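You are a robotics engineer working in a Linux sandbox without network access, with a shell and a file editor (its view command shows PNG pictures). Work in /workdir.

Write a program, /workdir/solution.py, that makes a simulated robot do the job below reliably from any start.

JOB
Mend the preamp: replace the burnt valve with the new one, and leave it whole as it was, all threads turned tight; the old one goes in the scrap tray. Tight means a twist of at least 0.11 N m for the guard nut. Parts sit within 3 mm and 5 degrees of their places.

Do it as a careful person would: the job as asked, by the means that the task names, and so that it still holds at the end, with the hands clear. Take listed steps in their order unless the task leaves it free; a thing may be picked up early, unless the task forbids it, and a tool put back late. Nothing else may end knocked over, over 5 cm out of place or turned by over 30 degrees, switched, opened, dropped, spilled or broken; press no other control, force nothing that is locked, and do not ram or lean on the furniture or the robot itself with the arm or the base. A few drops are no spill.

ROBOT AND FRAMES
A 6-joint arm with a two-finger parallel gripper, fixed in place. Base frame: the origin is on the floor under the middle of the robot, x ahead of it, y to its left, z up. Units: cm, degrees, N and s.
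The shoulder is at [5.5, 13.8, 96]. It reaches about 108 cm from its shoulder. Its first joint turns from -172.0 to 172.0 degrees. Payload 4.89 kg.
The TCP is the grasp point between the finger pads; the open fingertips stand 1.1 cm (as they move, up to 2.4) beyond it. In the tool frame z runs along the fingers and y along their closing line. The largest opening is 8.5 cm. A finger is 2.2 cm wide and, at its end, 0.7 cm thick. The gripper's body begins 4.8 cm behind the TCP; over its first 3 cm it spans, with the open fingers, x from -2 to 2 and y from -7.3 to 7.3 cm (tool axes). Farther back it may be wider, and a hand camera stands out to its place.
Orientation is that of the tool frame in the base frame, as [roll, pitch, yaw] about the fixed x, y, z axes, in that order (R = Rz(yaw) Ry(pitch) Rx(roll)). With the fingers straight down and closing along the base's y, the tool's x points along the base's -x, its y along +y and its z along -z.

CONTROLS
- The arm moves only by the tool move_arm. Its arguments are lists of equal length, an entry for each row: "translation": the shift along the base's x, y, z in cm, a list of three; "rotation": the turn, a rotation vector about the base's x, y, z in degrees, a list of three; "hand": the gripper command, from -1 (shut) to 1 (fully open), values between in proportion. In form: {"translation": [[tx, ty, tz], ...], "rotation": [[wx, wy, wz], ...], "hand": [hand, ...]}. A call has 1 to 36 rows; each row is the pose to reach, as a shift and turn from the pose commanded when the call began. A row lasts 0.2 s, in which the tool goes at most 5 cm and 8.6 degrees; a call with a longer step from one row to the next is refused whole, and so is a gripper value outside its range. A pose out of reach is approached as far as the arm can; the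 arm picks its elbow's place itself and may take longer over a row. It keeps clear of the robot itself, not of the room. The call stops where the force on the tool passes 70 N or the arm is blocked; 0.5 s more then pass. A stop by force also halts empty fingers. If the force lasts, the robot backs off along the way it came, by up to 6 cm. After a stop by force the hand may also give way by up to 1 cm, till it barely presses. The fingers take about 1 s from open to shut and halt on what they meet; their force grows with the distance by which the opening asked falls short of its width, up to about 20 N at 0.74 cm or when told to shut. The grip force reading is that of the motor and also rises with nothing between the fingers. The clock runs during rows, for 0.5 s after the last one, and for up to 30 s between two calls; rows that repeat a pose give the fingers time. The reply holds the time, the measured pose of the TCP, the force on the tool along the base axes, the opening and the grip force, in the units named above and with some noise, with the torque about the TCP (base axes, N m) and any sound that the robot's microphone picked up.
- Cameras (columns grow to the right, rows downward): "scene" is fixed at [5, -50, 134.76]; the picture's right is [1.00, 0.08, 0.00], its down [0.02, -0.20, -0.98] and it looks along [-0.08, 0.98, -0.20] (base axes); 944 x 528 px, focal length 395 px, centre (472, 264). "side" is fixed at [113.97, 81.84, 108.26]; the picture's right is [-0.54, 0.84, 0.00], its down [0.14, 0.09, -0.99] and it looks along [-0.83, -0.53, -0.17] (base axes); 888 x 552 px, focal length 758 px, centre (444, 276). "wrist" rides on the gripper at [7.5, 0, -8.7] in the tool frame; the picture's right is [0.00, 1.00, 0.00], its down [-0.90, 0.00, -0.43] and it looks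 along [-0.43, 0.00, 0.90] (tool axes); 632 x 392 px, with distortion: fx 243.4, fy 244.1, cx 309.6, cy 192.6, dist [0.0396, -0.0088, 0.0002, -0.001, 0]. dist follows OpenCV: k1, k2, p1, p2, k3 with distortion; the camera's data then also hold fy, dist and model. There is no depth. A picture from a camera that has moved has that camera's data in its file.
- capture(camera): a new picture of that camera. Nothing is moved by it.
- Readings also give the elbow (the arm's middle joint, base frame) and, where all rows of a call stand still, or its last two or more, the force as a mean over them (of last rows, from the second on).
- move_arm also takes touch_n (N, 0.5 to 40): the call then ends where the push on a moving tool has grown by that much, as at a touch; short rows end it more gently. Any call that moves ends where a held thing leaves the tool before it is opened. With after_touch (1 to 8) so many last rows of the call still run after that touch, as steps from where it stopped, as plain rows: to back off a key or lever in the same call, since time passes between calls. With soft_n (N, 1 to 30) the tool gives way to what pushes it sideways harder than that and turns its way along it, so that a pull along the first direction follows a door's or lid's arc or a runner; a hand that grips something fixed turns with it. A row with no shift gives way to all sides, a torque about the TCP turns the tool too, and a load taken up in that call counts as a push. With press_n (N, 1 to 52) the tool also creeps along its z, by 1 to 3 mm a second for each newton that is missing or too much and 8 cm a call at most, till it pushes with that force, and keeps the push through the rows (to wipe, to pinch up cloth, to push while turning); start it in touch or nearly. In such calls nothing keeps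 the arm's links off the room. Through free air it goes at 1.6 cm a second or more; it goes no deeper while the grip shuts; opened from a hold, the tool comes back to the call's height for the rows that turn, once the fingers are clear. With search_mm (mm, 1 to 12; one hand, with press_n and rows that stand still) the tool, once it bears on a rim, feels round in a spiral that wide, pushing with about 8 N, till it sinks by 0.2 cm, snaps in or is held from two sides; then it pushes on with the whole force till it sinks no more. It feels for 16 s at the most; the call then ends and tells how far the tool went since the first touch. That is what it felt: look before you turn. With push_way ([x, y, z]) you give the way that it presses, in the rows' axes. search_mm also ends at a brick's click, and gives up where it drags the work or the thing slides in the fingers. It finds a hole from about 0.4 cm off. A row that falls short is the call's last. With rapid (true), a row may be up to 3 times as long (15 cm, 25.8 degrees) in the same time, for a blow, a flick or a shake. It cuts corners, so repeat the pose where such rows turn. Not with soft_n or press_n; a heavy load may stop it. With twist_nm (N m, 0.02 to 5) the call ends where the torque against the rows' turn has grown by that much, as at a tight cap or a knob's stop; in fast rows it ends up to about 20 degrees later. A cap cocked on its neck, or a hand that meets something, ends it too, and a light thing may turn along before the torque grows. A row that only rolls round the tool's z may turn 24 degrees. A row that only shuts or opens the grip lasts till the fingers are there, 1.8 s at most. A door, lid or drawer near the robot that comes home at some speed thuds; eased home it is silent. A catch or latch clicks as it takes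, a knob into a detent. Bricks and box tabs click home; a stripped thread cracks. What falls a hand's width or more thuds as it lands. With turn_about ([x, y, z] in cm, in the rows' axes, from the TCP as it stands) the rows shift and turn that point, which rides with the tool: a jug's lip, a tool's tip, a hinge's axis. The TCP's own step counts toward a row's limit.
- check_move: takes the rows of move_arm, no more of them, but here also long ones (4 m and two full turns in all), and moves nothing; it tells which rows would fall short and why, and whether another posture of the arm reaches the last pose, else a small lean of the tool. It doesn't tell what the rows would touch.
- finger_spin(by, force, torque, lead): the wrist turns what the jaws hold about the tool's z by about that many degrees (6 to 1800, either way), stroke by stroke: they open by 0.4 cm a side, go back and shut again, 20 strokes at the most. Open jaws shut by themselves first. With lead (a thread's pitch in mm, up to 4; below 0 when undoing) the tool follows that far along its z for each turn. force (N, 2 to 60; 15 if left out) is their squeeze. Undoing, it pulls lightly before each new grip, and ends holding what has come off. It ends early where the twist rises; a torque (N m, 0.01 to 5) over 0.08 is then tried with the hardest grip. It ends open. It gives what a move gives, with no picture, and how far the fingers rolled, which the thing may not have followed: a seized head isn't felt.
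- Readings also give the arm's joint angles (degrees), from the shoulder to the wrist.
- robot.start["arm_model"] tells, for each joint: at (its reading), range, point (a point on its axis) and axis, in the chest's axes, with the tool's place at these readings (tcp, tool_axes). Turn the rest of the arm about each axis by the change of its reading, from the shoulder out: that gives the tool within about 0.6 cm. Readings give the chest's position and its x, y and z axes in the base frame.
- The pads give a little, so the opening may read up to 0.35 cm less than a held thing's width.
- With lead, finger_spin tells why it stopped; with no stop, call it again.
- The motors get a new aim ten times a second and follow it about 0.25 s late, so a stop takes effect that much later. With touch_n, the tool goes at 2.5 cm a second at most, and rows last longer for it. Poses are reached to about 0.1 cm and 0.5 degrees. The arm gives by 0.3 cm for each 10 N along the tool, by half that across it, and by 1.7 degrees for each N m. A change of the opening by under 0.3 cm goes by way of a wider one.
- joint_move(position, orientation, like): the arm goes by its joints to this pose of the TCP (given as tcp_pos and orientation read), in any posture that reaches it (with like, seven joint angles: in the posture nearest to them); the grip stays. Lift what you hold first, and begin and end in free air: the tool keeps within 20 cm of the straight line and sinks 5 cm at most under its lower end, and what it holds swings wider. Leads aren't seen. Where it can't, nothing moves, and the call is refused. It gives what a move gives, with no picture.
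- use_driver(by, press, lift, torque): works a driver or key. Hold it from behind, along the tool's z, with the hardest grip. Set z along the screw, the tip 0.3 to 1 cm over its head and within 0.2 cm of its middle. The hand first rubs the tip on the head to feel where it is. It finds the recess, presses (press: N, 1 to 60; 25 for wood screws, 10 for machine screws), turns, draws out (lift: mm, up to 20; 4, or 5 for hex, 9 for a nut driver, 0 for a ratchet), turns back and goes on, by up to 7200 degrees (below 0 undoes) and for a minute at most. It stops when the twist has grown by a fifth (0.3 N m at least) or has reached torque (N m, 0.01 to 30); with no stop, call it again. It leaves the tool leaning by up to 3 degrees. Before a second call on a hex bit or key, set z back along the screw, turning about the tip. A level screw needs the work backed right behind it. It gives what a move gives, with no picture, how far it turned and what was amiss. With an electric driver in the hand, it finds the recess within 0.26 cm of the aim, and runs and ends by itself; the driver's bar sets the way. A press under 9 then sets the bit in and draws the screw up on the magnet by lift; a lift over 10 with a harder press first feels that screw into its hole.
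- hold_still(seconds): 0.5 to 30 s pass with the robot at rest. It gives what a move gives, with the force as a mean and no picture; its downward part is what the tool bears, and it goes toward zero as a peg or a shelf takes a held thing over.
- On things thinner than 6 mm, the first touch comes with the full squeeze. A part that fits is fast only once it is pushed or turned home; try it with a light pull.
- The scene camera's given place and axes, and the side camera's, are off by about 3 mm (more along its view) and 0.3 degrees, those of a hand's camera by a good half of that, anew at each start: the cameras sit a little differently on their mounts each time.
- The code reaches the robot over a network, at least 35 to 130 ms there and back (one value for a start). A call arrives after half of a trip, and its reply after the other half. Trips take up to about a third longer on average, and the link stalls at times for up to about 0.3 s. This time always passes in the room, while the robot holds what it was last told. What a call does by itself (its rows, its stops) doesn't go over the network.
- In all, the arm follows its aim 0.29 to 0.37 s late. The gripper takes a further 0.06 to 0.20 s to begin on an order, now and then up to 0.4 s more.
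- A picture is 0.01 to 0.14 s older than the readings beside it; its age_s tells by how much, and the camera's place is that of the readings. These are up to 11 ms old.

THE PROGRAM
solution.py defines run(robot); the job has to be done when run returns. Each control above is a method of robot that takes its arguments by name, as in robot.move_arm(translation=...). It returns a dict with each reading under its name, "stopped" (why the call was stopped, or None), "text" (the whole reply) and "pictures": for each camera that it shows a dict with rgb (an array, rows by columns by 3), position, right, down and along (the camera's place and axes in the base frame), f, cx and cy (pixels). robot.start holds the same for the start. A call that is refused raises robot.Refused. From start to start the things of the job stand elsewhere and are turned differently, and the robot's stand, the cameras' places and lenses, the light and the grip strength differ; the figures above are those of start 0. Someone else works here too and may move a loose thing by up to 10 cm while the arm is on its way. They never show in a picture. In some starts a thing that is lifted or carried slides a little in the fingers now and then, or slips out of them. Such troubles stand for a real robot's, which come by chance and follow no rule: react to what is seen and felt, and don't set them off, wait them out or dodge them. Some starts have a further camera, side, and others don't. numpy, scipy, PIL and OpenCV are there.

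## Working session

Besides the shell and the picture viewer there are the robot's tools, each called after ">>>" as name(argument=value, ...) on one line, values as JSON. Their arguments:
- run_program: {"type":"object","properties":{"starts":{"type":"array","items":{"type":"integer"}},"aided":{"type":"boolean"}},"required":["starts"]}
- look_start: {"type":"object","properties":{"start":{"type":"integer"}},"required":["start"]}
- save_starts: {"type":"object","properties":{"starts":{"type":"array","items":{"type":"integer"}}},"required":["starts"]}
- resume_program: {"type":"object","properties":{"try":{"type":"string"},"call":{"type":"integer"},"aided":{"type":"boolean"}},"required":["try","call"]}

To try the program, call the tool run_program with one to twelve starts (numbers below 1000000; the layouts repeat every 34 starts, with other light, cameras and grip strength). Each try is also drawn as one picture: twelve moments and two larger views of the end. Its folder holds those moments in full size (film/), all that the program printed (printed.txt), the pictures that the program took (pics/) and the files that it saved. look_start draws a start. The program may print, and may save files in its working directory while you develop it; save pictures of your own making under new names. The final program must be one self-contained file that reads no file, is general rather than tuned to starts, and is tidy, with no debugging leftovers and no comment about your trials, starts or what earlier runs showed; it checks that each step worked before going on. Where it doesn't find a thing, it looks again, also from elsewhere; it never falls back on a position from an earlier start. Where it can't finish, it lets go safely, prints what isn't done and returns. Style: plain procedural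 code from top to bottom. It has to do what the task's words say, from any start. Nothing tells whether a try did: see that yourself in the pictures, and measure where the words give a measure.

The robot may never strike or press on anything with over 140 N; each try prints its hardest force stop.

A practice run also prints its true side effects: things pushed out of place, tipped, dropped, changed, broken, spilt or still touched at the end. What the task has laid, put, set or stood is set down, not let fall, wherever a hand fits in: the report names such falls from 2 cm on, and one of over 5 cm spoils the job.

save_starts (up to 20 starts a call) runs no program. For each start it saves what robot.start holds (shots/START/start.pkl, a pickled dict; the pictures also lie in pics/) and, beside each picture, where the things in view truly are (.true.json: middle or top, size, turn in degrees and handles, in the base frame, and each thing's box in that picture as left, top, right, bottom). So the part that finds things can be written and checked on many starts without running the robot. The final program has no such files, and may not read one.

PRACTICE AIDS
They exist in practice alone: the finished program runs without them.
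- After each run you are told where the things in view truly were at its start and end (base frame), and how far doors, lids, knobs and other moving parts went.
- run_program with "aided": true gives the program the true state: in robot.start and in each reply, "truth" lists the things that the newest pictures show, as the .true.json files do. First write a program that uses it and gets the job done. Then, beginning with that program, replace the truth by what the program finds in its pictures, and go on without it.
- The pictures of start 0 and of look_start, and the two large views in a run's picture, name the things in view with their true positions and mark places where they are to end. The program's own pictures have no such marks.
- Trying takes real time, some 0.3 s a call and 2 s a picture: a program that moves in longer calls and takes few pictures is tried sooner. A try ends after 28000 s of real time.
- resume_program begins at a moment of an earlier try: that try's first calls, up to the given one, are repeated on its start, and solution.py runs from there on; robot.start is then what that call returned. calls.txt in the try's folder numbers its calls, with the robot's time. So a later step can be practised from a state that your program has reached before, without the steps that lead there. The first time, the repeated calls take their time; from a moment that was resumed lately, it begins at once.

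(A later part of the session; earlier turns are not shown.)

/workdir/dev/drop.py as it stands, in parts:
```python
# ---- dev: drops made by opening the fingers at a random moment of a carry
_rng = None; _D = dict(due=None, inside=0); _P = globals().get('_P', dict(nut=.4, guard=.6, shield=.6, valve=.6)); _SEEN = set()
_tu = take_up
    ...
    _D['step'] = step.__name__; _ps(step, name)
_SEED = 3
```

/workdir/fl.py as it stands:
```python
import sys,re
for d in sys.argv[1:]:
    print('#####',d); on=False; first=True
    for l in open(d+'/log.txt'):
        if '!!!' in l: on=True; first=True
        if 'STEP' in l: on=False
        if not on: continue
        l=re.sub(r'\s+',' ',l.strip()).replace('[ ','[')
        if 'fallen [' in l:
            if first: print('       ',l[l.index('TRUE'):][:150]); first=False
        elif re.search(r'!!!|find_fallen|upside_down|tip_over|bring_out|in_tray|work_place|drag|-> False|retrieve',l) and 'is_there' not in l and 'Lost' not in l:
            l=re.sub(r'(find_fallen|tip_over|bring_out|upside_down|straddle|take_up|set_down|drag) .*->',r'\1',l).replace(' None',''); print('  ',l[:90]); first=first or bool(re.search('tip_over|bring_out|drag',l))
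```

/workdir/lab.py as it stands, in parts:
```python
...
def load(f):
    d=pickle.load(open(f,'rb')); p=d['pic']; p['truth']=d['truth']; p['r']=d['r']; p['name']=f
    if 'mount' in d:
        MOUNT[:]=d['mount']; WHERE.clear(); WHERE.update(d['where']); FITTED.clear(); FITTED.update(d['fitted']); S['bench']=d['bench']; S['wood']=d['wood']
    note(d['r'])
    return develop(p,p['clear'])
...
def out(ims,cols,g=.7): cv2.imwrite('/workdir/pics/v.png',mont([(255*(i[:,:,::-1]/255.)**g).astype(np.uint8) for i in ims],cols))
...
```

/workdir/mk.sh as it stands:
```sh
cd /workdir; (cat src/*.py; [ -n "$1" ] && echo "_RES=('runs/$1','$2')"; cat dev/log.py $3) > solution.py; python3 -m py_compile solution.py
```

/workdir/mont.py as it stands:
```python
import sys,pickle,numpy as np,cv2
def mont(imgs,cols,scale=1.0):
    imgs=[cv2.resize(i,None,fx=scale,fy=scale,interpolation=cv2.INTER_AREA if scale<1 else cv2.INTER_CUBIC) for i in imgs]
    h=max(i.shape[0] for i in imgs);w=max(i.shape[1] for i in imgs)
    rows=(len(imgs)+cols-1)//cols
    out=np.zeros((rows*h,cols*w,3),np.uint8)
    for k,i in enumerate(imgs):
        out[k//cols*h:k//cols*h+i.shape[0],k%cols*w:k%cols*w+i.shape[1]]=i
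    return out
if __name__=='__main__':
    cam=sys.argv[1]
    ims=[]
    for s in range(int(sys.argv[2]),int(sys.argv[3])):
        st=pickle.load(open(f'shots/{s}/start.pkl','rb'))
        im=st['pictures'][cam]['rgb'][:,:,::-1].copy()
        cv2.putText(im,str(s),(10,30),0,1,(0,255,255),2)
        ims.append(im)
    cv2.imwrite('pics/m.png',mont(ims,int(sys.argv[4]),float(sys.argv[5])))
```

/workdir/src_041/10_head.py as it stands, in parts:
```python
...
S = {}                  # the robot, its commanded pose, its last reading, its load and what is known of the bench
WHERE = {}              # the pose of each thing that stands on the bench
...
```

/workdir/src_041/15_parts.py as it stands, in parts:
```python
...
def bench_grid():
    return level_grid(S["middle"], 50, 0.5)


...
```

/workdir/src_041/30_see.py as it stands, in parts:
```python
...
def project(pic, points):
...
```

```bash
cd /workdir && sed -i 's/^_SEED = 3/_SEED = 5/; s/dict(nut=.4, guard=.6, shield=.6, valve=.6)/dict(nut=.3, guard=.3, shield=.3, valve=.4)/' dev/drop.py && ./mk.sh "" "" dev/drop.py && cp -r src src_042
```

```text
(no output)
```

>>> run_program(starts=[102,103,104,105,106,107,108,109,120,118], aided=true)

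```text
start 102: the program ran to its end; ended at 1000 s after 212 calls; force stops 0; side effects: pa guard on the floor; picture: runs/042_start102/film.png
truly, at the start (base frame, cm): valve preamp middle [60.1, 46.7, 81.6], turned -79.0 degrees; valve shield middle [61.2, 43.4, 82.8], turned -79.0 degrees; valve guard middle [61.2, 43.4, 83.2], turned -79.0 degrees; new valve middle [71.9, 39.1, 79.2], turned -59.0 degrees; guard nut middle [60.5, 46.9, 87.1], turned -79.0 degrees; guard nut middle [61.9, 39.8, 87.1], turned -79.0 degrees; scrap top [42.7, 60.4, 76.4], turned -56.0 degrees
truly, at the end (base frame, cm): valve preamp middle [60.1, 46.7, 81.6], turned -79.0 degrees; valve shield middle [61.2, 43.4, 82.8], turned -79.0 degrees; valve guard middle [52.2, 1.2, 2.4], turned 132.0 degrees; new valve middle [71.9, 39.1, 79.2], turned -59.0 degrees; guard nut middle [83.7, 27.8, 76.6], turned 60.0 degrees; guard nut middle [76.3, 17.9, 76.6], turned 53.0 degrees; scrap top [42.7, 60.4, 76.4], turned -56.0 degrees
truly, parts that move: tool drawer slides from 0 (shut) to 320 (open) mm: 0 at the start, 0 to 0 on the way, 0 at the end; heat knob turns from 0 (shut) to 270 (open) degrees: 0 at the start, 0 to 0 on the way, 0 at the end; amplifier volume knob turns from 0 (shut) to 270 (open) degrees: 0 at the start, 0 to 0 on the way, 0 at the end; amplifier power switch turns from -12 (shut) to 12 (open) degrees: -12 at the start, -12 to -12 on the way, -12 at the end; amplifier tone knob turns from 0 (shut) to 270 (open) degrees: 135 at the start, 135 to 135 on the way, 135 at the end
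Stopped: the guard was not found after it fell. Not done: take off the guard; take off the shield; take off the burnt valve; put on the new valve; put on the shield; put on the guard; put on the inner nut; put on the outer nut.
t 1000.0 real 1354

start 103: the program ran to its end; ended at 2679 s after 1055 calls; force stops 0; side effects: none; picture: runs/042_start103/film.png
truly, at the start (base frame, cm): valve preamp middle [70.9, 53.5, 81.6], turned -63.0 degrees; valve shield middle [72.9, 50.6, 82.8], turned -63.0 degrees; valve guard middle [72.9, 50.6, 83.2], turned -63.0 degrees; new valve middle [76.8, 33.9, 79.2], turned -48.0 degrees; guard nut middle [71.3, 53.8, 87.1], turned -63.0 degrees; guard nut middle [74.5, 47.4, 87.1], turned -63.0 degrees; scrap top [51.5, 51.1, 76.4], turned -52.0 degrees; valve holder middle [78.5, 35.4, 76.6], turned -48.0 degrees
truly, at the end (base frame, cm): valve preamp middle [70.9, 53.5, 81.6], turned -64.0 degrees; valve shield middle [72.8, 50.6, 82.8], turned -22.0 degrees; valve guard middle [72.8, 50.6, 83.2], turned -63.0 degrees; new valve middle [72.8, 50.6, 82.7], turned -59.0 degrees; guard nut middle [71.2, 53.8, 87.1], turned -143.0 degrees; guard nut middle [71.2, 45.7, 80.5], turned 77.0 degrees; burnt valve middle [51.5, 51.1, 79.0], turned -64.0 degrees; scrap top [51.5, 51.1, 76.4], turned -52.0 degrees
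truly, parts that move: tool drawer slides from 0 (shut) to 320 (open) mm: 0 at the start, 0 to 0 on the way, 0 at the end; heat knob turns from 0 (shut) to 270 (open) degrees: 0 at the start, 0 to 0 on the way, 0 at the end; cleaning cupboard door turns from 0 (shut) to 100 (open) degrees: 0 at the start, 0 to 0 on the way, 0 at the end; soldering station switch turns from -12 (shut) to 12 (open) degrees: -12 at the start, -12 to -12 on the way, -12 at the end
Stopped: the outer nut was not found after it fell. Not done: put on the outer nut.
t 2678.6 real 3023

start 104: the program ran to its end; ended at 1524 s after 531 calls; force stops 0; side effects: pa burnt was dropped, not set down; picture: runs/042_start104/film.png
truly, at the start (base frame, cm): valve preamp middle [58.5, 46.4, 81.6], turned -31.0 degrees; valve shield middle [61.7, 44.9, 82.8], turned -31.0 degrees; valve guard middle [61.7, 44.9, 83.2], turned -31.0 degrees; new valve middle [68.7, 36.1, 79.2], turned -31.0 degrees; guard nut middle [58.6, 46.8, 87.1], turned -31.0 degrees; guard nut middle [64.8, 43.1, 87.1], turned -31.0 degrees; scrap top [61.5, 62.9, 76.4], turned -29.0 degrees
truly, at the end (base frame, cm): valve preamp middle [58.5, 46.4, 81.6], turned -31.0 degrees; valve shield middle [83.4, 20.7, 78.9], turned -41.0 degrees; valve guard middle [72.0, 31.6, 79.9], turned -42.0 degrees; new valve middle [59.1, 34.5, 77.0], turned 69.0 degrees; guard nut middle [81.7, 41.5, 76.6], turned 110.0 degrees; guard nut middle [76.6, 47.5, 76.6], turned 121.0 degrees; burnt valve middle [58.2, 37.3, 77.1], turned -112.0 degrees; scrap top [61.5, 62.9, 76.4], turned -29.0 degrees; scrap tray middle [61.5, 62.9, 77.1], turned -29.0 degrees; valve holder middle [69.5, 38.4, 76.6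], turned -32.0 degrees; pliers middle [67.0, 77.7, 76.8], turned -17.0 degrees; open pedal shell middle [88.0, 73.2, 77.8], turned -69.0 degrees; tool drawer middle [70.3, 47.0, 62.3], slid to 0.0 (shut 0.0, open 32.0)
truly, parts that move: tool drawer slides from 0 (shut) to 320 (open) mm: 0 at the start, 0 to 0 on the way, 0 at the end; heat knob turns from 0 (shut) to 270 (open) degrees: 0 at the start, 0 to 0 on the way, 0 at the end; lead drawer slides from 0 (shut) to 320 (open) mm: 0 at the start, 0 to 0 on the way, 0 at the end; cleaning cupboard door turns from 0 (shut) to 100 (open) degrees: 0 at the start, 0 to 0 on the way, 0 at the end
Stopped: there is no way to get at the burnt valve. Not done: take off the burnt valve; put on the new valve; put on the shield; put on the guard; put on the inner nut; put on the outer nut.
t 1524.1 real 1805

start 105: the program ran to its end; ended at 1689 s after 536 calls; force stops 0; side effects: none; picture: runs/042_start105/film.png
truly, at the start (base frame, cm): valve preamp middle [71.2, 39.1, 81.6], turned -33.0 degrees; valve shield middle [74.4, 37.6, 82.8], turned -33.0 degrees; valve guard middle [74.4, 37.6, 83.2], turned -33.0 degrees; new valve middle [76.8, 22.8, 79.2], turned -32.0 degrees; guard nut middle [71.4, 39.5, 87.1], turned -33.0 degrees; guard nut middle [77.4, 35.6, 87.1], turned -33.0 degrees; scrap top [57.2, 52.2, 76.4], turned -48.0 degrees
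truly, at the end (base frame, cm): valve preamp middle [71.2, 39.1, 81.6], turned -33.0 degrees; valve shield middle [74.4, 37.5, 82.8], turned -30.0 degrees; valve guard middle [74.4, 37.5, 83.2], turned -32.0 degrees; new valve middle [74.4, 37.6, 82.7], turned -32.0 degrees; guard nut middle [71.4, 39.5, 87.1], turned -95.0 degrees; guard nut middle [77.4, 35.6, 87.1], turned -47.0 degrees; burnt valve middle [57.3, 52.4, 77.5], turned -40.0 degrees; scrap top [57.2, 52.2, 76.4], turned -48.0 degrees; valve holder middle [77.9, 24.7, 76.6], turned -32.0 degrees; scrap tray middle [57.2, 52.2, 77.1], turned -48.0 degrees; pliers middle [77.6, 67.2, 76.8], turned -17.0 degrees; tool drawer middle [80.9, 36.4, 62.3], slid to 0.0 (shut 0.0, open 32.0); open pedal shell middle [98.6, 62.6, 77.8], turned -69.0 degrees
truly, parts that move: tool drawer slides from 0 (shut) to 320 (open) mm: 0 at the start, 0 to 0 on the way, 0 at the end
Done: the new valve is in, the preamp is closed and tight, and the burnt valve is in the scrap tray.
t 1688.8 real 1854

start 106: the program ran to its end; ended at 1640 s after 483 calls; force stops 0; side effects: none; picture: runs/042_start106/film.png
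truly, at the start (base frame, cm): valve preamp middle [68.3, 45.6, 81.6], turned -55.0 degrees; valve shield middle [70.6, 43.0, 82.8], turned -55.0 degrees; valve guard middle [70.6, 43.0, 83.2], turned -55.0 degrees; new valve middle [89.9, 32.4, 79.2], turned -17.0 degrees; guard nut middle [68.5, 45.9, 87.1], turned -55.0 degrees; guard nut middle [72.7, 40.0, 87.1], turned -55.0 degrees; scrap top [84.3, 49.9, 76.4], turned 3.0 degrees
truly, at the end (base frame, cm): valve preamp middle [68.3, 45.6, 81.6], turned -55.0 degrees; valve shield middle [70.7, 43.0, 82.8], turned -55.0 degrees; valve guard middle [70.6, 43.0, 83.2], turned -55.0 degrees; new valve middle [70.6, 43.0, 82.7], turned -18.0 degrees; guard nut middle [68.6, 45.9, 87.1], turned -57.0 degrees; guard nut middle [72.7, 40.0, 87.1], turned -68.0 degrees; burnt valve middle [83.8, 49.6, 79.0], turned -130.0 degrees; scrap top [84.3, 49.9, 76.4], turned 3.0 degrees; scrap tray middle [84.3, 49.9, 77.1], turned 3.0 degrees; valve holder middle [90.6, 34.5, 76.6], turned -17.0 degrees; pliers middle [81.2, 70.7, 76.8], turned -17.0 degrees; tool drawer middle [84.5, 40.0, 62.3], slid to 0.0 (shut 0.0, open 32.0)
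truly, parts that move: tool drawer slides from 0 (shut) to 320 (open) mm: 0 at the start, 0 to 0 on the way, 0 at the end; cleaning cupboard door turns from 0 (shut) to 100 (open) degrees: 0 at the start, 0 to 0 on the way, 0 at the end
Done: the new valve is in, the preamp is closed and tight, and the burnt valve is in the scrap tray.
t 1639.7 real 1792

start 107: the program ran to its end; ended at 1587 s after 498 calls; force stops 0; side effects: none; picture: runs/042_start107/film.png
truly, at the start (base frame, cm): valve preamp middle [71.2, 38.9, 81.6], turned -57.0 degrees; valve shield middle [73.4, 36.2, 82.8], turned -57.0 degrees; valve guard middle [73.4, 36.2, 83.2], turned -57.0 degrees; new valve middle [83.1, 25.2, 79.2], turned -13.0 degrees; guard nut middle [71.5, 39.2, 87.1], turned -57.0 degrees; guard nut middle [75.3, 33.1, 87.1], turned -57.0 degrees; scrap top [60.8, 56.5, 76.4], turned -47.0 degrees
truly, at the end (base frame, cm): valve preamp middle [71.2, 38.9, 81.6], turned -58.0 degrees; valve shield middle [73.4, 36.1, 82.8], turned -56.0 degrees; valve guard middle [73.4, 36.1, 83.2], turned -57.0 degrees; new valve middle [73.4, 36.1, 82.7], turned -13.0 degrees; guard nut middle [71.4, 39.2, 87.1], turned -64.0 degrees; guard nut middle [75.3, 33.1, 87.1], turned -73.0 degrees; burnt valve middle [60.8, 56.5, 79.0], turned -57.0 degrees; scrap top [60.8, 56.5, 76.4], turned -47.0 degrees; valve holder middle [83.6, 27.4, 76.6], turned -13.0 degrees; scrap tray middle [60.8, 56.5, 77.1], turned -47.0 degrees; tool drawer middle [80.9, 36.4, 62.3], slid to 0.0 (shut 0.0, open 32.0); pliers middle [77.6, 67.1, 76.8], turned -17.0 degrees
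truly, parts that move: tool drawer slides from 0 (shut) to 320 (open) mm: 0 at the start, 0 to 0 on the way, 0 at the end; lead drawer slides from 0 (shut) to 320 (open) mm: 0 at the start, 0 to 0 on the way, 0 at the end
Done: the new valve is in, the preamp is closed and tight, and the burnt valve is in the scrap tray.
t 1587.4 real 1751

start 108: the program ran to its end; ended at 2470 s after 981 calls; force stops 0; side effects: none; picture: runs/042_start108/film.png
truly, at the start (base frame, cm): valve preamp middle [70.2, 35.0, 81.6], turned -34.0 degrees; valve shield middle [73.3, 33.4, 82.8], turned -34.0 degrees; valve guard middle [73.3, 33.4, 83.2], turned -34.0 degrees; new valve middle [77.0, 22.7, 79.2], turned -68.0 degrees; guard nut middle [70.3, 35.4, 87.1], turned -34.0 degrees; guard nut middle [76.3, 31.4, 87.1], turned -34.0 degrees; scrap top [60.8, 50.9, 76.4], turned -13.0 degrees
truly, at the end (base frame, cm): valve preamp middle [70.2, 35.0, 81.6], turned -34.0 degrees; valve shield middle [73.3, 33.4, 82.8], turned -47.0 degrees; valve guard middle [81.2, 12.3, 79.1], turned 13.0 degrees; new valve middle [73.3, 33.4, 82.7], turned 29.0 degrees; guard nut middle [85.4, 11.4, 76.6], turned -82.0 degrees; guard nut middle [89.9, 23.0, 76.6], turned 120.0 degrees; burnt valve middle [63.7, 50.8, 77.4], turned -173.0 degrees; scrap top [60.8, 50.9, 76.4], turned -14.0 degrees; valve holder middle [79.0, 23.7, 76.6], turned -68.0 degrees
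truly, parts that move: tool drawer slides from 0 (shut) to 320 (open) mm: 0 at the start, 0 to 0 on the way, 0 at the end; heat knob turns from 0 (shut) to 270 (open) degrees: 0 at the start, 0 to 0 on the way, 0 at the end; lead drawer slides from 0 (shut) to 320 (open) mm: 0 at the start, 0 to 0 on the way, 0 at the end; cleaning cupboard door turns from 0 (shut) to 100 (open) degrees: 0 at the start, 0 to 0 on the way, 0 at the end
Stopped: the guard keeps slipping. Not done: put on the guard; put on the inner nut; put on the outer nut.
t 2470.3 real 2706

start 109: the program ran to its end; ended at 2143 s after 782 calls; force stops 0; side effects: none; picture: runs/042_start109/film.png
truly, at the start (base frame, cm): valve preamp middle [70.5, 39.6, 81.6], turned -49.0 degrees; valve shield middle [73.1, 37.2, 82.8], turned -49.0 degrees; valve guard middle [73.1, 37.2, 83.2], turned -49.0 degrees; new valve middle [88.0, 31.0, 79.2], turned -38.0 degrees; guard nut middle [70.7, 39.9, 87.1], turned -49.0 degrees; guard nut middle [75.4, 34.5, 87.1], turned -49.0 degrees; scrap top [83.9, 50.8, 76.4], turned -102.0 degrees
truly, at the end (base frame, cm): valve preamp middle [70.5, 39.6, 81.6], turned -49.0 degrees; valve shield middle [53.7, 61.0, 77.5], turned -31.0 degrees; valve guard middle [87.6, 17.2, 79.3], turned -49.0 degrees; new valve middle [87.4, 31.5, 79.2], turned -42.0 degrees; guard nut middle [53.5, 47.2, 76.6], turned 95.0 degrees; guard nut middle [76.7, 23.9, 76.6], turned 73.0 degrees; burnt valve middle [73.1, 37.2, 82.7], turned -49.0 degrees; scrap top [83.9, 50.8, 76.4], turned -102.0 degrees; valve holder middle [88.8, 33.2, 76.6], turned -43.0 degrees; scrap tray middle [83.9, 50.8, 77.1], turned -102.0 degrees; open pedal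 shell middle [98.6, 62.6, 77.8], turned -69.0 degrees; tool drawer middle [80.9, 36.4, 62.3], slid to 0.0 (shut 0.0, open 32.0); pedal circuit board middle [110.6, 54.1, 77.0], turned -41.0 degrees; pliers middle [77.6, 67.2, 76.8], turned -17.0 degrees
truly, parts that move: tool drawer slides from 0 (shut) to 320 (open) mm: 0 at the start, 0 to 0 on the way, 0 at the end; heat knob turns from 0 (shut) to 270 (open) degrees: 0 at the start, 0 to 0 on the way, 0 at the end
Stopped: the shield could not be stood up again. Not done: take off the shield; take off the burnt valve; put on the new valve; put on the shield; put on the guard; put on the inner nut; put on the outer nut.
t 2143.4 real 2453

start 120: the program ran to its end; ended at 921 s after 265 calls; force stops 0; side effects: none; picture: runs/042_start120/film.png
truly, at the start (base frame, cm): valve preamp middle [69.6, 56.6, 81.6], turned -60.0 degrees; valve shield middle [71.7, 53.8, 82.8], turned -60.0 degrees; valve guard middle [71.7, 53.8, 83.2], turned -60.0 degrees; new valve middle [76.7, 39.4, 79.2], turned -68.0 degrees; guard nut middle [69.9, 56.9, 87.1], turned -60.0 degrees; guard nut middle [73.6, 50.7, 87.1], turned -60.0 degrees; scrap top [87.7, 62.5, 76.4], turned 86.0 degrees
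truly, at the end (base frame, cm): valve preamp middle [69.6, 56.6, 81.6], turned -60.0 degrees; valve shield middle [58.7, 54.8, 78.9], turned -60.0 degrees; valve guard middle [87.2, 30.8, 79.3], turned -60.0 degrees; new valve middle [76.7, 39.4, 79.2], turned -68.0 degrees; guard nut middle [53.7, 69.2, 76.6], turned 87.0 degrees; guard nut middle [53.0, 60.1, 76.6], turned 89.0 degrees; burnt valve middle [74.6, 55.2, 82.5], turned -72.0 degrees; scrap top [87.7, 62.5, 76.4], turned 86.0 degrees; valve holder middle [78.7, 40.2, 76.6], turned -68.0 degrees; scrap tray middle [87.7, 62.5, 77.1], turned 86.0 degrees; tool drawer middle [80.9, 50.5, 62.3], slid to 0.0 (shut 0.0, open 32.0); pliers middle [77.6, 81.3, 76.8], turned -17.0 degrees; open pedal shell middle [98.6, 76.7, 77.8], turned -69.0 degrees
truly, parts that move: tool drawer slides from 0 (shut) to 320 (open) mm: 0 at the start, 0 to 0 on the way, 0 at the end
Stopped: there is no way to get at the burnt valve. Not done: take off the burnt valve; put on the new valve; put on the shield; put on the guard; put on the inner nut; put on the outer nut.
t 920.8 real 1074

start 118: the program ran to its end; ended at 1914 s after 658 calls; force stops 0; side effects: none; picture: runs/042_start118/film.png
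truly, at the start (base frame, cm): valve preamp middle [66.7, 29.5, 81.6], turned -46.0 degrees; valve shield middle [69.5, 27.2, 82.8], turned -46.0 degrees; valve guard middle [69.5, 27.2, 83.2], turned -46.0 degrees; new valve middle [65.7, 44.9, 79.2], turned -45.0 degrees; guard nut middle [67.0, 29.8, 87.1], turned -46.0 degrees; guard nut middle [72.0, 24.7, 87.1], turned -46.0 degrees; scrap top [57.8, 55.9, 76.4], turned 151.0 degrees
truly, at the end (base frame, cm): valve preamp middle [67.6, 29.5, 81.6], turned -41.0 degrees; valve shield middle [70.5, 27.5, 82.8], turned -40.0 degrees; valve guard middle [70.5, 27.5, 83.2], turned -40.0 degrees; new valve middle [70.6, 27.5, 82.7], turned -32.0 degrees; guard nut middle [67.8, 29.8, 87.1], turned -71.0 degrees; guard nut middle [73.3, 25.2, 87.1], turned -66.0 degrees; burnt valve middle [57.8, 55.8, 79.0], turned -46.0 degrees; scrap top [57.8, 55.9, 76.4], turned 151.0 degrees; valve holder middle [67.2, 46.4, 76.6], turned -45.0 degrees; scrap tray middle [57.8, 55.9, 77.1], turned 151.0 degrees
truly, parts that move: tool drawer slides from 0 (shut) to 320 (open) mm: 0 at the start, 0 to 0 on the way, 0 at the end; heat knob turns from 0 (shut) to 270 (open) degrees: 0 at the start, 0 to 0 on the way, 0 at the end; lead drawer slides from 0 (shut) to 320 (open) mm: 0 at the start, 0 to 0 on the way, 0 at the end
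Done: the new valve is in, the preamp is closed and tight, and the burnt valve is in the scrap tray.
t 1913.9 real 2069
```

```bash
cd /workdir; python3 fl.py runs/042_start{102,103,104,108,109,120} | cut -c1-120 | awk '{k=$0; gsub(/[0-9.]+/,"",k); c[k]++; if ($1=="#####") delete c; if (c[k]<=3) print}'
```

```text
##### runs/042_start102
   540.0 !!! DROP inner nut at [20.43 19.75 2.49]
        TRUE [([83.7, 27.8, 76.6], 60.0, 0), ([76.3, 17.9, 76.6], 53.0, 0)]
   552.8 find_fallen [83.71 27.8 75.97 164.5 ]
   552.8 retrieve inner nut ->
   595.8 !!! DROP guard at [11.19 6.09 11.01]
        TRUE []
   796.6 !!! GiveUp the guard was not found after it fell
        TRUE [([52.2, 1.2, 2.4], 132.0, 90)]
   892.0 !!! GiveUp the guard was not found after it fell
        TRUE [([52.2, 1.2, 2.4], 132.0, 90)]
   992.1 !!! GiveUp the guard was not found after it fell
##### runs/042_start103
   286.1 !!! DROP outer nut at [-9.46 -5.71 10.09]
        TRUE [([71.3, 53.8, 87.1], -63.0, 0), ([65.2, 54.9, 76.6], 104.0, 0)]
   297.1 find_fallen [65.1 54.9 75.98 175.6 ]
   317.2 work_place outer nut [65.1 54.9 75.98 175.6 ] -> [62.8 40.65 75.98 -95.47]
   354.9 bring_out
        TRUE [([71.3, 53.8, 87.1], -63.0, 0), ([62.6, 40.6, 76.6], -19.0, 0)]
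   362.4 find_fallen [62.5 40.67 75.98 -95.47]
   362.4 retrieve outer nut ->
   687.1 !!! DROP shield at [8.44 -13.17 5.91]
        TRUE [([62.6, 38.2, 77.5], -72.0, 90)]
   697.6 find_fallen [62.49 38.27 75.98 18.69]
   715.2 work_place shield [62.49 38.27 75.98 18.69] -> [62.8 35.15 75.98 -99.82]
   751.4 bring_out
        TRUE [([62.5, 35.2, 77.5], 171.0, 90)]
   759.2 find_fallen [62.45 35.25 75.98 -99.2 ]
   803.3 tip_over
        TRUE []
   818.2 upside_down True
   818.2 find_fallen [62.39 35.33 75.98 80.8 ]
   849.1 bring_out
        TRUE [([62.7, 35.1, 78.9], 165.0, 180)]
   862.5 upside_down True
   862.5 find_fallen [62.63 35.16 75.98 -99.82]
   900.4 tip_over
        TRUE [([63.5, 34.9, 77.4], -10.0, 90)]
   908.1 find_fallen [63.42 34.96 75.98 80.37]
        TRUE [([61.4, 33.0, 77.4], -18.0, 89)]
   946.0 find_fallen [61.35 33.03 75.98 72.31]
   958.9 work_place shield [61.35 33.03 75.98 72.31] -> [64.3 34.15 75.98 -101.08]
   993.2 drag
        TRUE [([64.2, 34.3, 77.4], 170.0, 90)]
   1047.2 find_fallen [64.16 34.38 75.98 -100.15]
   1091.8 tip_over
   1106.1 upside_down False
   1106.1 retrieve shield ->
   1191.2 !!! DROP new valve at [5.69 -1.23 12.48]
   1199.6 find_fallen [74.69 42.81 75.98 -63.1 ]
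   1199.6 retrieve new valve ->
   1355.9 !!! DROP shield at [-0.29 0.05 12.45]
   1397.1 retrieve shield ->
   1786.1 !!! DROP guard at [30. -5.6 7.72]
   1816.3 upside_down False
   1816.3 retrieve guard ->
   2230.8 !!! DROP outer nut at [3.54 -1.75 12.39]
   2251.2 take_up False
        TRUE [([71.2, 53.8, 87.1], -143.0, 0), ([71.2, 45.7, 80.5], 77.0, 0)]
   2523.7 !!! GiveUp the outer nut was not found after it fell
        TRUE []
   2599.6 !!! GiveUp the outer nut was not found after it fell
        TRUE []
   2673.3 !!! GiveUp the outer nut was not found after it fell
##### runs/042_start104
   559.0 !!! DROP guard at [19.28 -5.05 7.12]
        TRUE [([72.0, 31.6, 79.9], -42.0, 8)]
   588.4 upside_down False
   588.4 find_fallen [72.36 31.45 75.98 -42.78]
   588.4 retrieve guard ->
   620.7 !!! DROP shield at [-0.17 -0.29 11.52]
   661.7 retrieve shield ->
   692.0 !!! DROP burnt valve at [-1.43 2.57 12.43]
   713.6 take_up False
   718.2 in_tray -> False
        TRUE [([58.2, 37.3, 77.1], -112.0, 90)]
   725.9 find_fallen [57.8 35.42 75.98 -30.6 ]
   755.3 take_up False
   755.3 bring_out
        TRUE [([58.2, 37.3, 77.1], -112.0, 90)]
   762.2 find_fallen [57.55 37.47 75.98 -20.56]
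   781.1 straddle False
   781.1 bring_out
   830.0 find_fallen [57.88 37.42 75.98 -21.39]
   850.9 straddle False
   850.9 bring_out
   887.9 take_up False
   920.4 drag
   977.7 straddle False
   1013.2 drag
   1249.4 !!! GiveUp the burnt valve could not be stood up again
   1254.3 in_tray -> False
   1261.2 find_fallen [58.27 35.46 75.98 -21.2 ]
   1381.3 drag
   1396.9 !!! GiveUp there is no way to get at the burnt valve
   1401.9 in_tray -> False
        TRUE []
   1519.5 !!! GiveUp there is no way to get at the burnt valve
##### runs/042_start108
   285.6 !!! DROP outer nut at [19.56 0.44 0.74]
        TRUE [([70.3, 35.4, 87.1], -34.0, 0), ([89.9, 23.0, 76.6], 120.0, 0)]
   297.8 find_fallen [89.92 22.99 75.97 162.9 ]
   297.8 retrieve outer nut ->
   530.0 !!! DROP inner nut at [-1.48 2.58 12.52]
   559.1 take_up False
        TRUE [([72.3, 36.1, 87.1], 79.0, 0), ([89.9, 23.0, 76.6], 120.0, 0)]
   566.7 find_fallen [72.34 36.05 86.47 94.7 ]
   584.9 work_place inner nut [72.34 36.05 86.47 94.7 ] -> [85.34 11.4 75.97 -121.46]
   614.0 bring_out
        TRUE [([85.4, 11.4, 76.6], -82.0, 0), ([89.9, 23.0, 76.6], 120.0, 0)]
   622.1 find_fallen [85.31 11.41 75.97 -121.46]
   622.1 retrieve inner nut ->
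   776.7 !!! DROP burnt valve at [-20.06 7.65 3.36]
   785.1 in_tray -> True
   785.1 retrieve burnt valve ->
   815.8 !!! DROP new valve at [5.23 -3.98 11.08]
        TRUE [([73.3, 24.2, 77.1], -51.0, 90)]
   824.8 find_fallen [73.44 24.33 75.97 219.21]
   841.6 work_place new valve [73.44 24.33 75.97 219.21] -> [56.34 35.4 75.97 142.52]
   862.6 drag
   862.6 bring_out
        TRUE [([70.6, 23.2, 77.0], -51.0, 90)]
   869.6 find_fallen [70.74 23.27 75.97 219.32]
   901.2 bring_out
        TRUE [([56.2, 35.4, 77.0], -127.0, 90)]
   908.1 find_fallen [56.33 35.33 75.97 144.15]
   957.3 tip_over
        TRUE [([56.4, 35.4, 78.6], 44.0, 0)]
   965.0 retrieve new valve ->
   1187.5 !!! DROP guard at [12.44 -6.04 7.62]
        TRUE [([81.2, 12.2, 79.1], 13.0, 90)]
   1220.7 upside_down True
   1237.8 work_place guard [80.59 12.98 75.97 13.01] -> [47.84 46.9 75.97 155.94]
   1250.6 straddle False
        TRUE [([81.2, 12.3, 79.1], 13.0, 90)]
   1277.6 upside_down False
   1277.6 find_fallen [80.53 12.94 75.97 14.1 ]
   1277.6 retrieve guard ->
   1301.1 straddle False
   1305.7 still_there guard -> False
   1319.6 straddle False
   1396.6 work_place guard [80.94 12.01 75.97 11.31] -> [78.34 12.9 75.97 -120.41]
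   1417.1 take_up False
   1454.5 take_up False
   1481.0 upside_down False
   1481.0 retrieve guard ->
   1612.1 upside_down False
   1612.1 retrieve guard ->
   1719.2 upside_down True
   1735.9 work_place guard [80.54 12.95 75.97 14.03] -> [47.84 47.4 75.97 156.31]
   1803.6 still_there guard -> False
   1852.7 still_there guard -> False
   1880.3 upside_down True
   1897.3 work_place guard [80.52 12.9 75.97 14.04] -> [47.84 46.9 75.97 155.94]
   2202.8 work_place guard [77.84 12.28 75.97 14.04] -> [77.34 12.9 75.97 -120.41]
   2465.2 !!! GiveUp the guard keeps slipping
##### runs/042_start109
   287.4 !!! DROP outer nut at [12.53 -6.09 1.2 ]
        TRUE [([70.7, 39.9, 87.1], -49.0, 0), ([76.7, 23.9, 76.6], 73.0, 0)]
   299.3 find_fallen [76.59 23.88 75.98 150.6 ]
   299.3 retrieve outer nut ->
   639.4 !!! DROP shield at [-14.6 -1.41 12.91]
        TRUE [([53.7, 61.0, 77.5], -31.0, 90)]
   649.9 find_fallen [93.31 60.15 75.98 -69.23]
   666.1 work_place shield [93.31 60.15 75.98 -69.23] -> [58.53 39.23 75.98 -95.04]
   666.1 !!! GiveUp there is no way to get at the shield
        TRUE []
   747.5 find_fallen [88.57 32.38 77.18 -127.95]
   762.3 work_place shield [88.57 32.38 77.18 -127.95] -> [57.03 41.23 75.98 -92.85]
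   783.5 take_up False
   783.5 bring_out
        TRUE []
   791.6 find_fallen [89.22 33.45 77.18 -130.13]
   819.4 take_up False
   819.4 bring_out
        TRUE []
   849.1 take_up False
   849.1 bring_out
   856.8 find_fallen [88.37 32.49 77.18 -130.3 ]
   1263.1 !!! GiveUp the shield could not be stood up again
   1290.3 work_place shield [88.92 33.86 77.18 -134.22] -> [59.53 38.73 75.98 -95.82]
   1391.0 find_fallen [88.01 32.95 77.18 -134.3 ]
   2139.3 !!! GiveUp the shield could not be stood up again
##### runs/042_start120
   296.2 !!! DROP outer nut at [0.11 -3.2 12.78]
        TRUE [([69.9, 56.9, 87.1], -60.0, 0), ([71.2, 51.4, 87.1], 77.0, 0)]
   305.6 find_fallen [71.2 51.3 86.48 134.8 ]
   326.2 work_place outer nut [71.2 51.3 86.48 134.8 ] -> [53.22 60.23 75.98 161.82]
   360.8 bring_out
        TRUE [([69.9, 56.9, 87.1], -60.0, 0), ([53.0, 60.1, 76.6], 89.0, 0)]
   367.9 find_fallen [53.01 60.05 75.98 161.82]
   367.9 retrieve outer nut ->
   759.0 !!! DROP burnt valve at [0.51 6.07 7.92]
   768.3 in_tray -> False
        TRUE [([74.6, 55.2, 82.5], -72.0, 0)]
   775.4 find_fallen [75.62 52.74 79.88 -63.51]
   798.8 drag
   798.8 bring_out
        TRUE [([74.6, 55.2, 82.5], -72.0, 0)]
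   859.9 find_fallen [76.74 79.75 75.98 -2.34]
   865.5 !!! GiveUp there is no way to get at the burnt valve
   871.5 in_tray -> False
        TRUE []
   889.7 find_fallen [70.95 81.07 75.98 -17.43]
   895.4 !!! GiveUp there is no way to get at the burnt valve
   901.5 in_tray -> False
        TRUE []
   915.5 !!! GiveUp there is no way to get at the burnt valve
```

```bash
cd /workdir && grep -n "DROP shield" -A 14 runs/042_start109/log.txt | cut -c1-260 | grep -v "share\|refine"; grep -n "DROP burnt" -A 40 runs/042_start120/log.txt | cut -c1-260 | grep  "fallen\|pic \|is_there" | head -14; grep -n "2251.2" -A 40 runs/042_start103/log.txt | cut -c1-260 | grep  "fallen\|pic \|is_there" | head -14
```

```text
128:  639.4 !!! DROP shield at [-14.6   -1.41  12.91]
129-  641.5 !!! Lost shield
130-  643.2       pic 030_preamp 
131-  643.2         fallen ['0.66 lying shield [ 93.3  61.   76.  111.1]', '0.58 None [81.5 63.4 76.   0. ]', '0.58 inverted shield [81.5 63.4 76.   0. ]'] TRUE [([53.7, 61.0, 77.5], -31.0, 90)]
132-  649.9       pic 031_preamp 
133-  649.9         fallen ['0.74 lying shield [ 93.9  61.3  76.  118.9]'] TRUE []
136-  649.9       is_there [pic] shield [ 93.31  60.15  75.98 110.77] 0.70 -> True
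137-  649.9     confirmed pic shield [ 93.3   60.96  75.98 111.12] -> [[lying shield [ 93.31  60.15  75.98 110.77]]]
138-  649.9   find_fallen shield [ 62.35  47.45  95.57 -49.5 ] [] -> [ 93.31  60.15  75.98 -69.23]
139-  662.2       pic 032_None 
140-  666.1       pic 033_None 
141-  666.1   work_place shield [ 93.31  60.15  75.98 -69.23] -> [ 58.53  39.23  75.98 -95.04]
142-  666.1 !!! GiveUp there is no way to get at the shield
179-  765.3       pic 038_tray 
182-  765.3         is_there [pic] tray [87.66 62.1  75.98 85.86] 0.93 -> True
185-  768.3       pic 039_tray 
188-  770.7       pic 040_preamp 
189-  770.7         fallen ['1.22 None [74.4 55.  79.9  0. ]', '1.22 lying burnt valve [ 75.5  52.7  79.9 119.7]', '1.09 lying burnt valve [ 70.6  49.9  79.9 120. ]', '0.79 None [76.1 41.2 76.   0. ]'] TRUE [([74.6, 55.2, 82.5], -72.0, 0)]
190-  775.4       pic 041_preamp 
191-  775.4         fallen ['1.08 None [74.6 55.  79.9  0. ]', '0.73 lying burnt valve [ 75.7  52.8  79.9 114.1]'] TRUE [([74.6, 55.2, 82.5], -72.0, 0)]
194-  775.4       is_there [pic] burnt valve [74.63 55.04 79.88 -1.2 ] 0.53 -> False
197-  775.4       is_there [pic] burnt valve [ 75.62  52.74  79.88 116.49] 0.58 -> True
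198-  775.4     confirmed pic burnt valve [74.42 54.98 79.88  0.  ] -> [[lying burnt valve [ 75.62  52.74  79.88 116.49]]]
199-  775.4   find_fallen burnt valve [ 77.27  56.    89.71 -82.49] [] -> [ 75.62  52.74  79.88 -63.51]
200-  781.6       pic 042_tray 
203-  781.6       is_there [pic] tray [87.67 62.15 75.98 86.  ] 0.93 -> True
209-  801.9       pic 043_preamp 
754- 2253.0       pic 129_preamp 
755- 2253.0         fallen ['1.42 lying nut [71.3 45.8 79.9 16.8]', '0.84 lying nut [71.7 55.7 79.9 95. ]', '0.81 None [70.7 45.6 76.   0. ]', '0.67 None [71.  55.9 79.9  0. ]'] TRUE [([71.2, 53.8, 87.1], -143.0, 0), ([71.2, 45.7, 80.5], 77.0, 0)]
756- 2258.1       pic 130_preamp 
757- 2258.1         fallen [] TRUE [([71.2, 53.8, 87.1], -143.0, 0), ([71.2, 45.7, 80.5], 77.0, 0)]
758- 2258.1     confirmed pic outer nut [71.26 45.79 79.88 16.83] -> []
759- 2265.2       pic 131_preamp 
760- 2265.2         fallen [] TRUE [([71.2, 53.8, 87.1], -143.0, 0), ([71.2, 45.7, 80.5], 77.0, 0)]
761- 2265.2     confirmed pic outer nut [71.69 55.75 79.88 95.04] -> []
762- 2274.5       pic 132_preamp 
763- 2274.5         fallen [] TRUE [([71.2, 53.8, 87.1], -143.0, 0), ([71.2, 45.7, 80.5], 77.0, 0)]
764- 2274.5     confirmed pic outer nut [70.72 45.57 75.98  0.  ] -> []
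765- 2279.5       pic 133_preamp 
766- 2279.5         fallen [] TRUE [([71.2, 53.8, 87.1], -143.0, 0), ([71.2, 45.7, 80.5], 77.0, 0)]
767- 2279.5     confirmed pic outer nut [71.   55.89 79.88  0.  ] -> []
```

```bash
cd /workdir && cat > t43.py <<'E'
from lab import *
ims=[]
for f,c in (('042_start109/030',[53.7,61,77.5]),('042_start109/031',[93.3,60.1,77.5]),('042_start120/041',[74.6,55.2,82.5]),('042_start103/130',[71.2,45.7,80.5]),('042_start103/132',[71.2,45.7,80.5]),('042_start102/025',[65,32,78])):
    f=glob.glob('runs/'+f+'_*.pkl')[0]; p=load(f); d=pickle.load(open(f,'rb')); S['middle']=WHERE['preamp'][:3]
    wb=np.unpackbits(d['bare'])[:201*201].reshape(201,201)
    im=p['rgb'].copy()
    for q in bench_grid()[::2,::2][wb[::2,::2]>0]:
        u=project(p,q)
        if 0<u[0]<632 and 0<u[1]<392: im[int(u[1]),int(u[0])]=(0,255,0)
    cv2.circle(im,tuple(project(p,np.array(c)).astype(int)),22,(255,0,0),1); ims.append(im)
out(ims,2)
E
python3 t43.py
```

```text
(no output)
```

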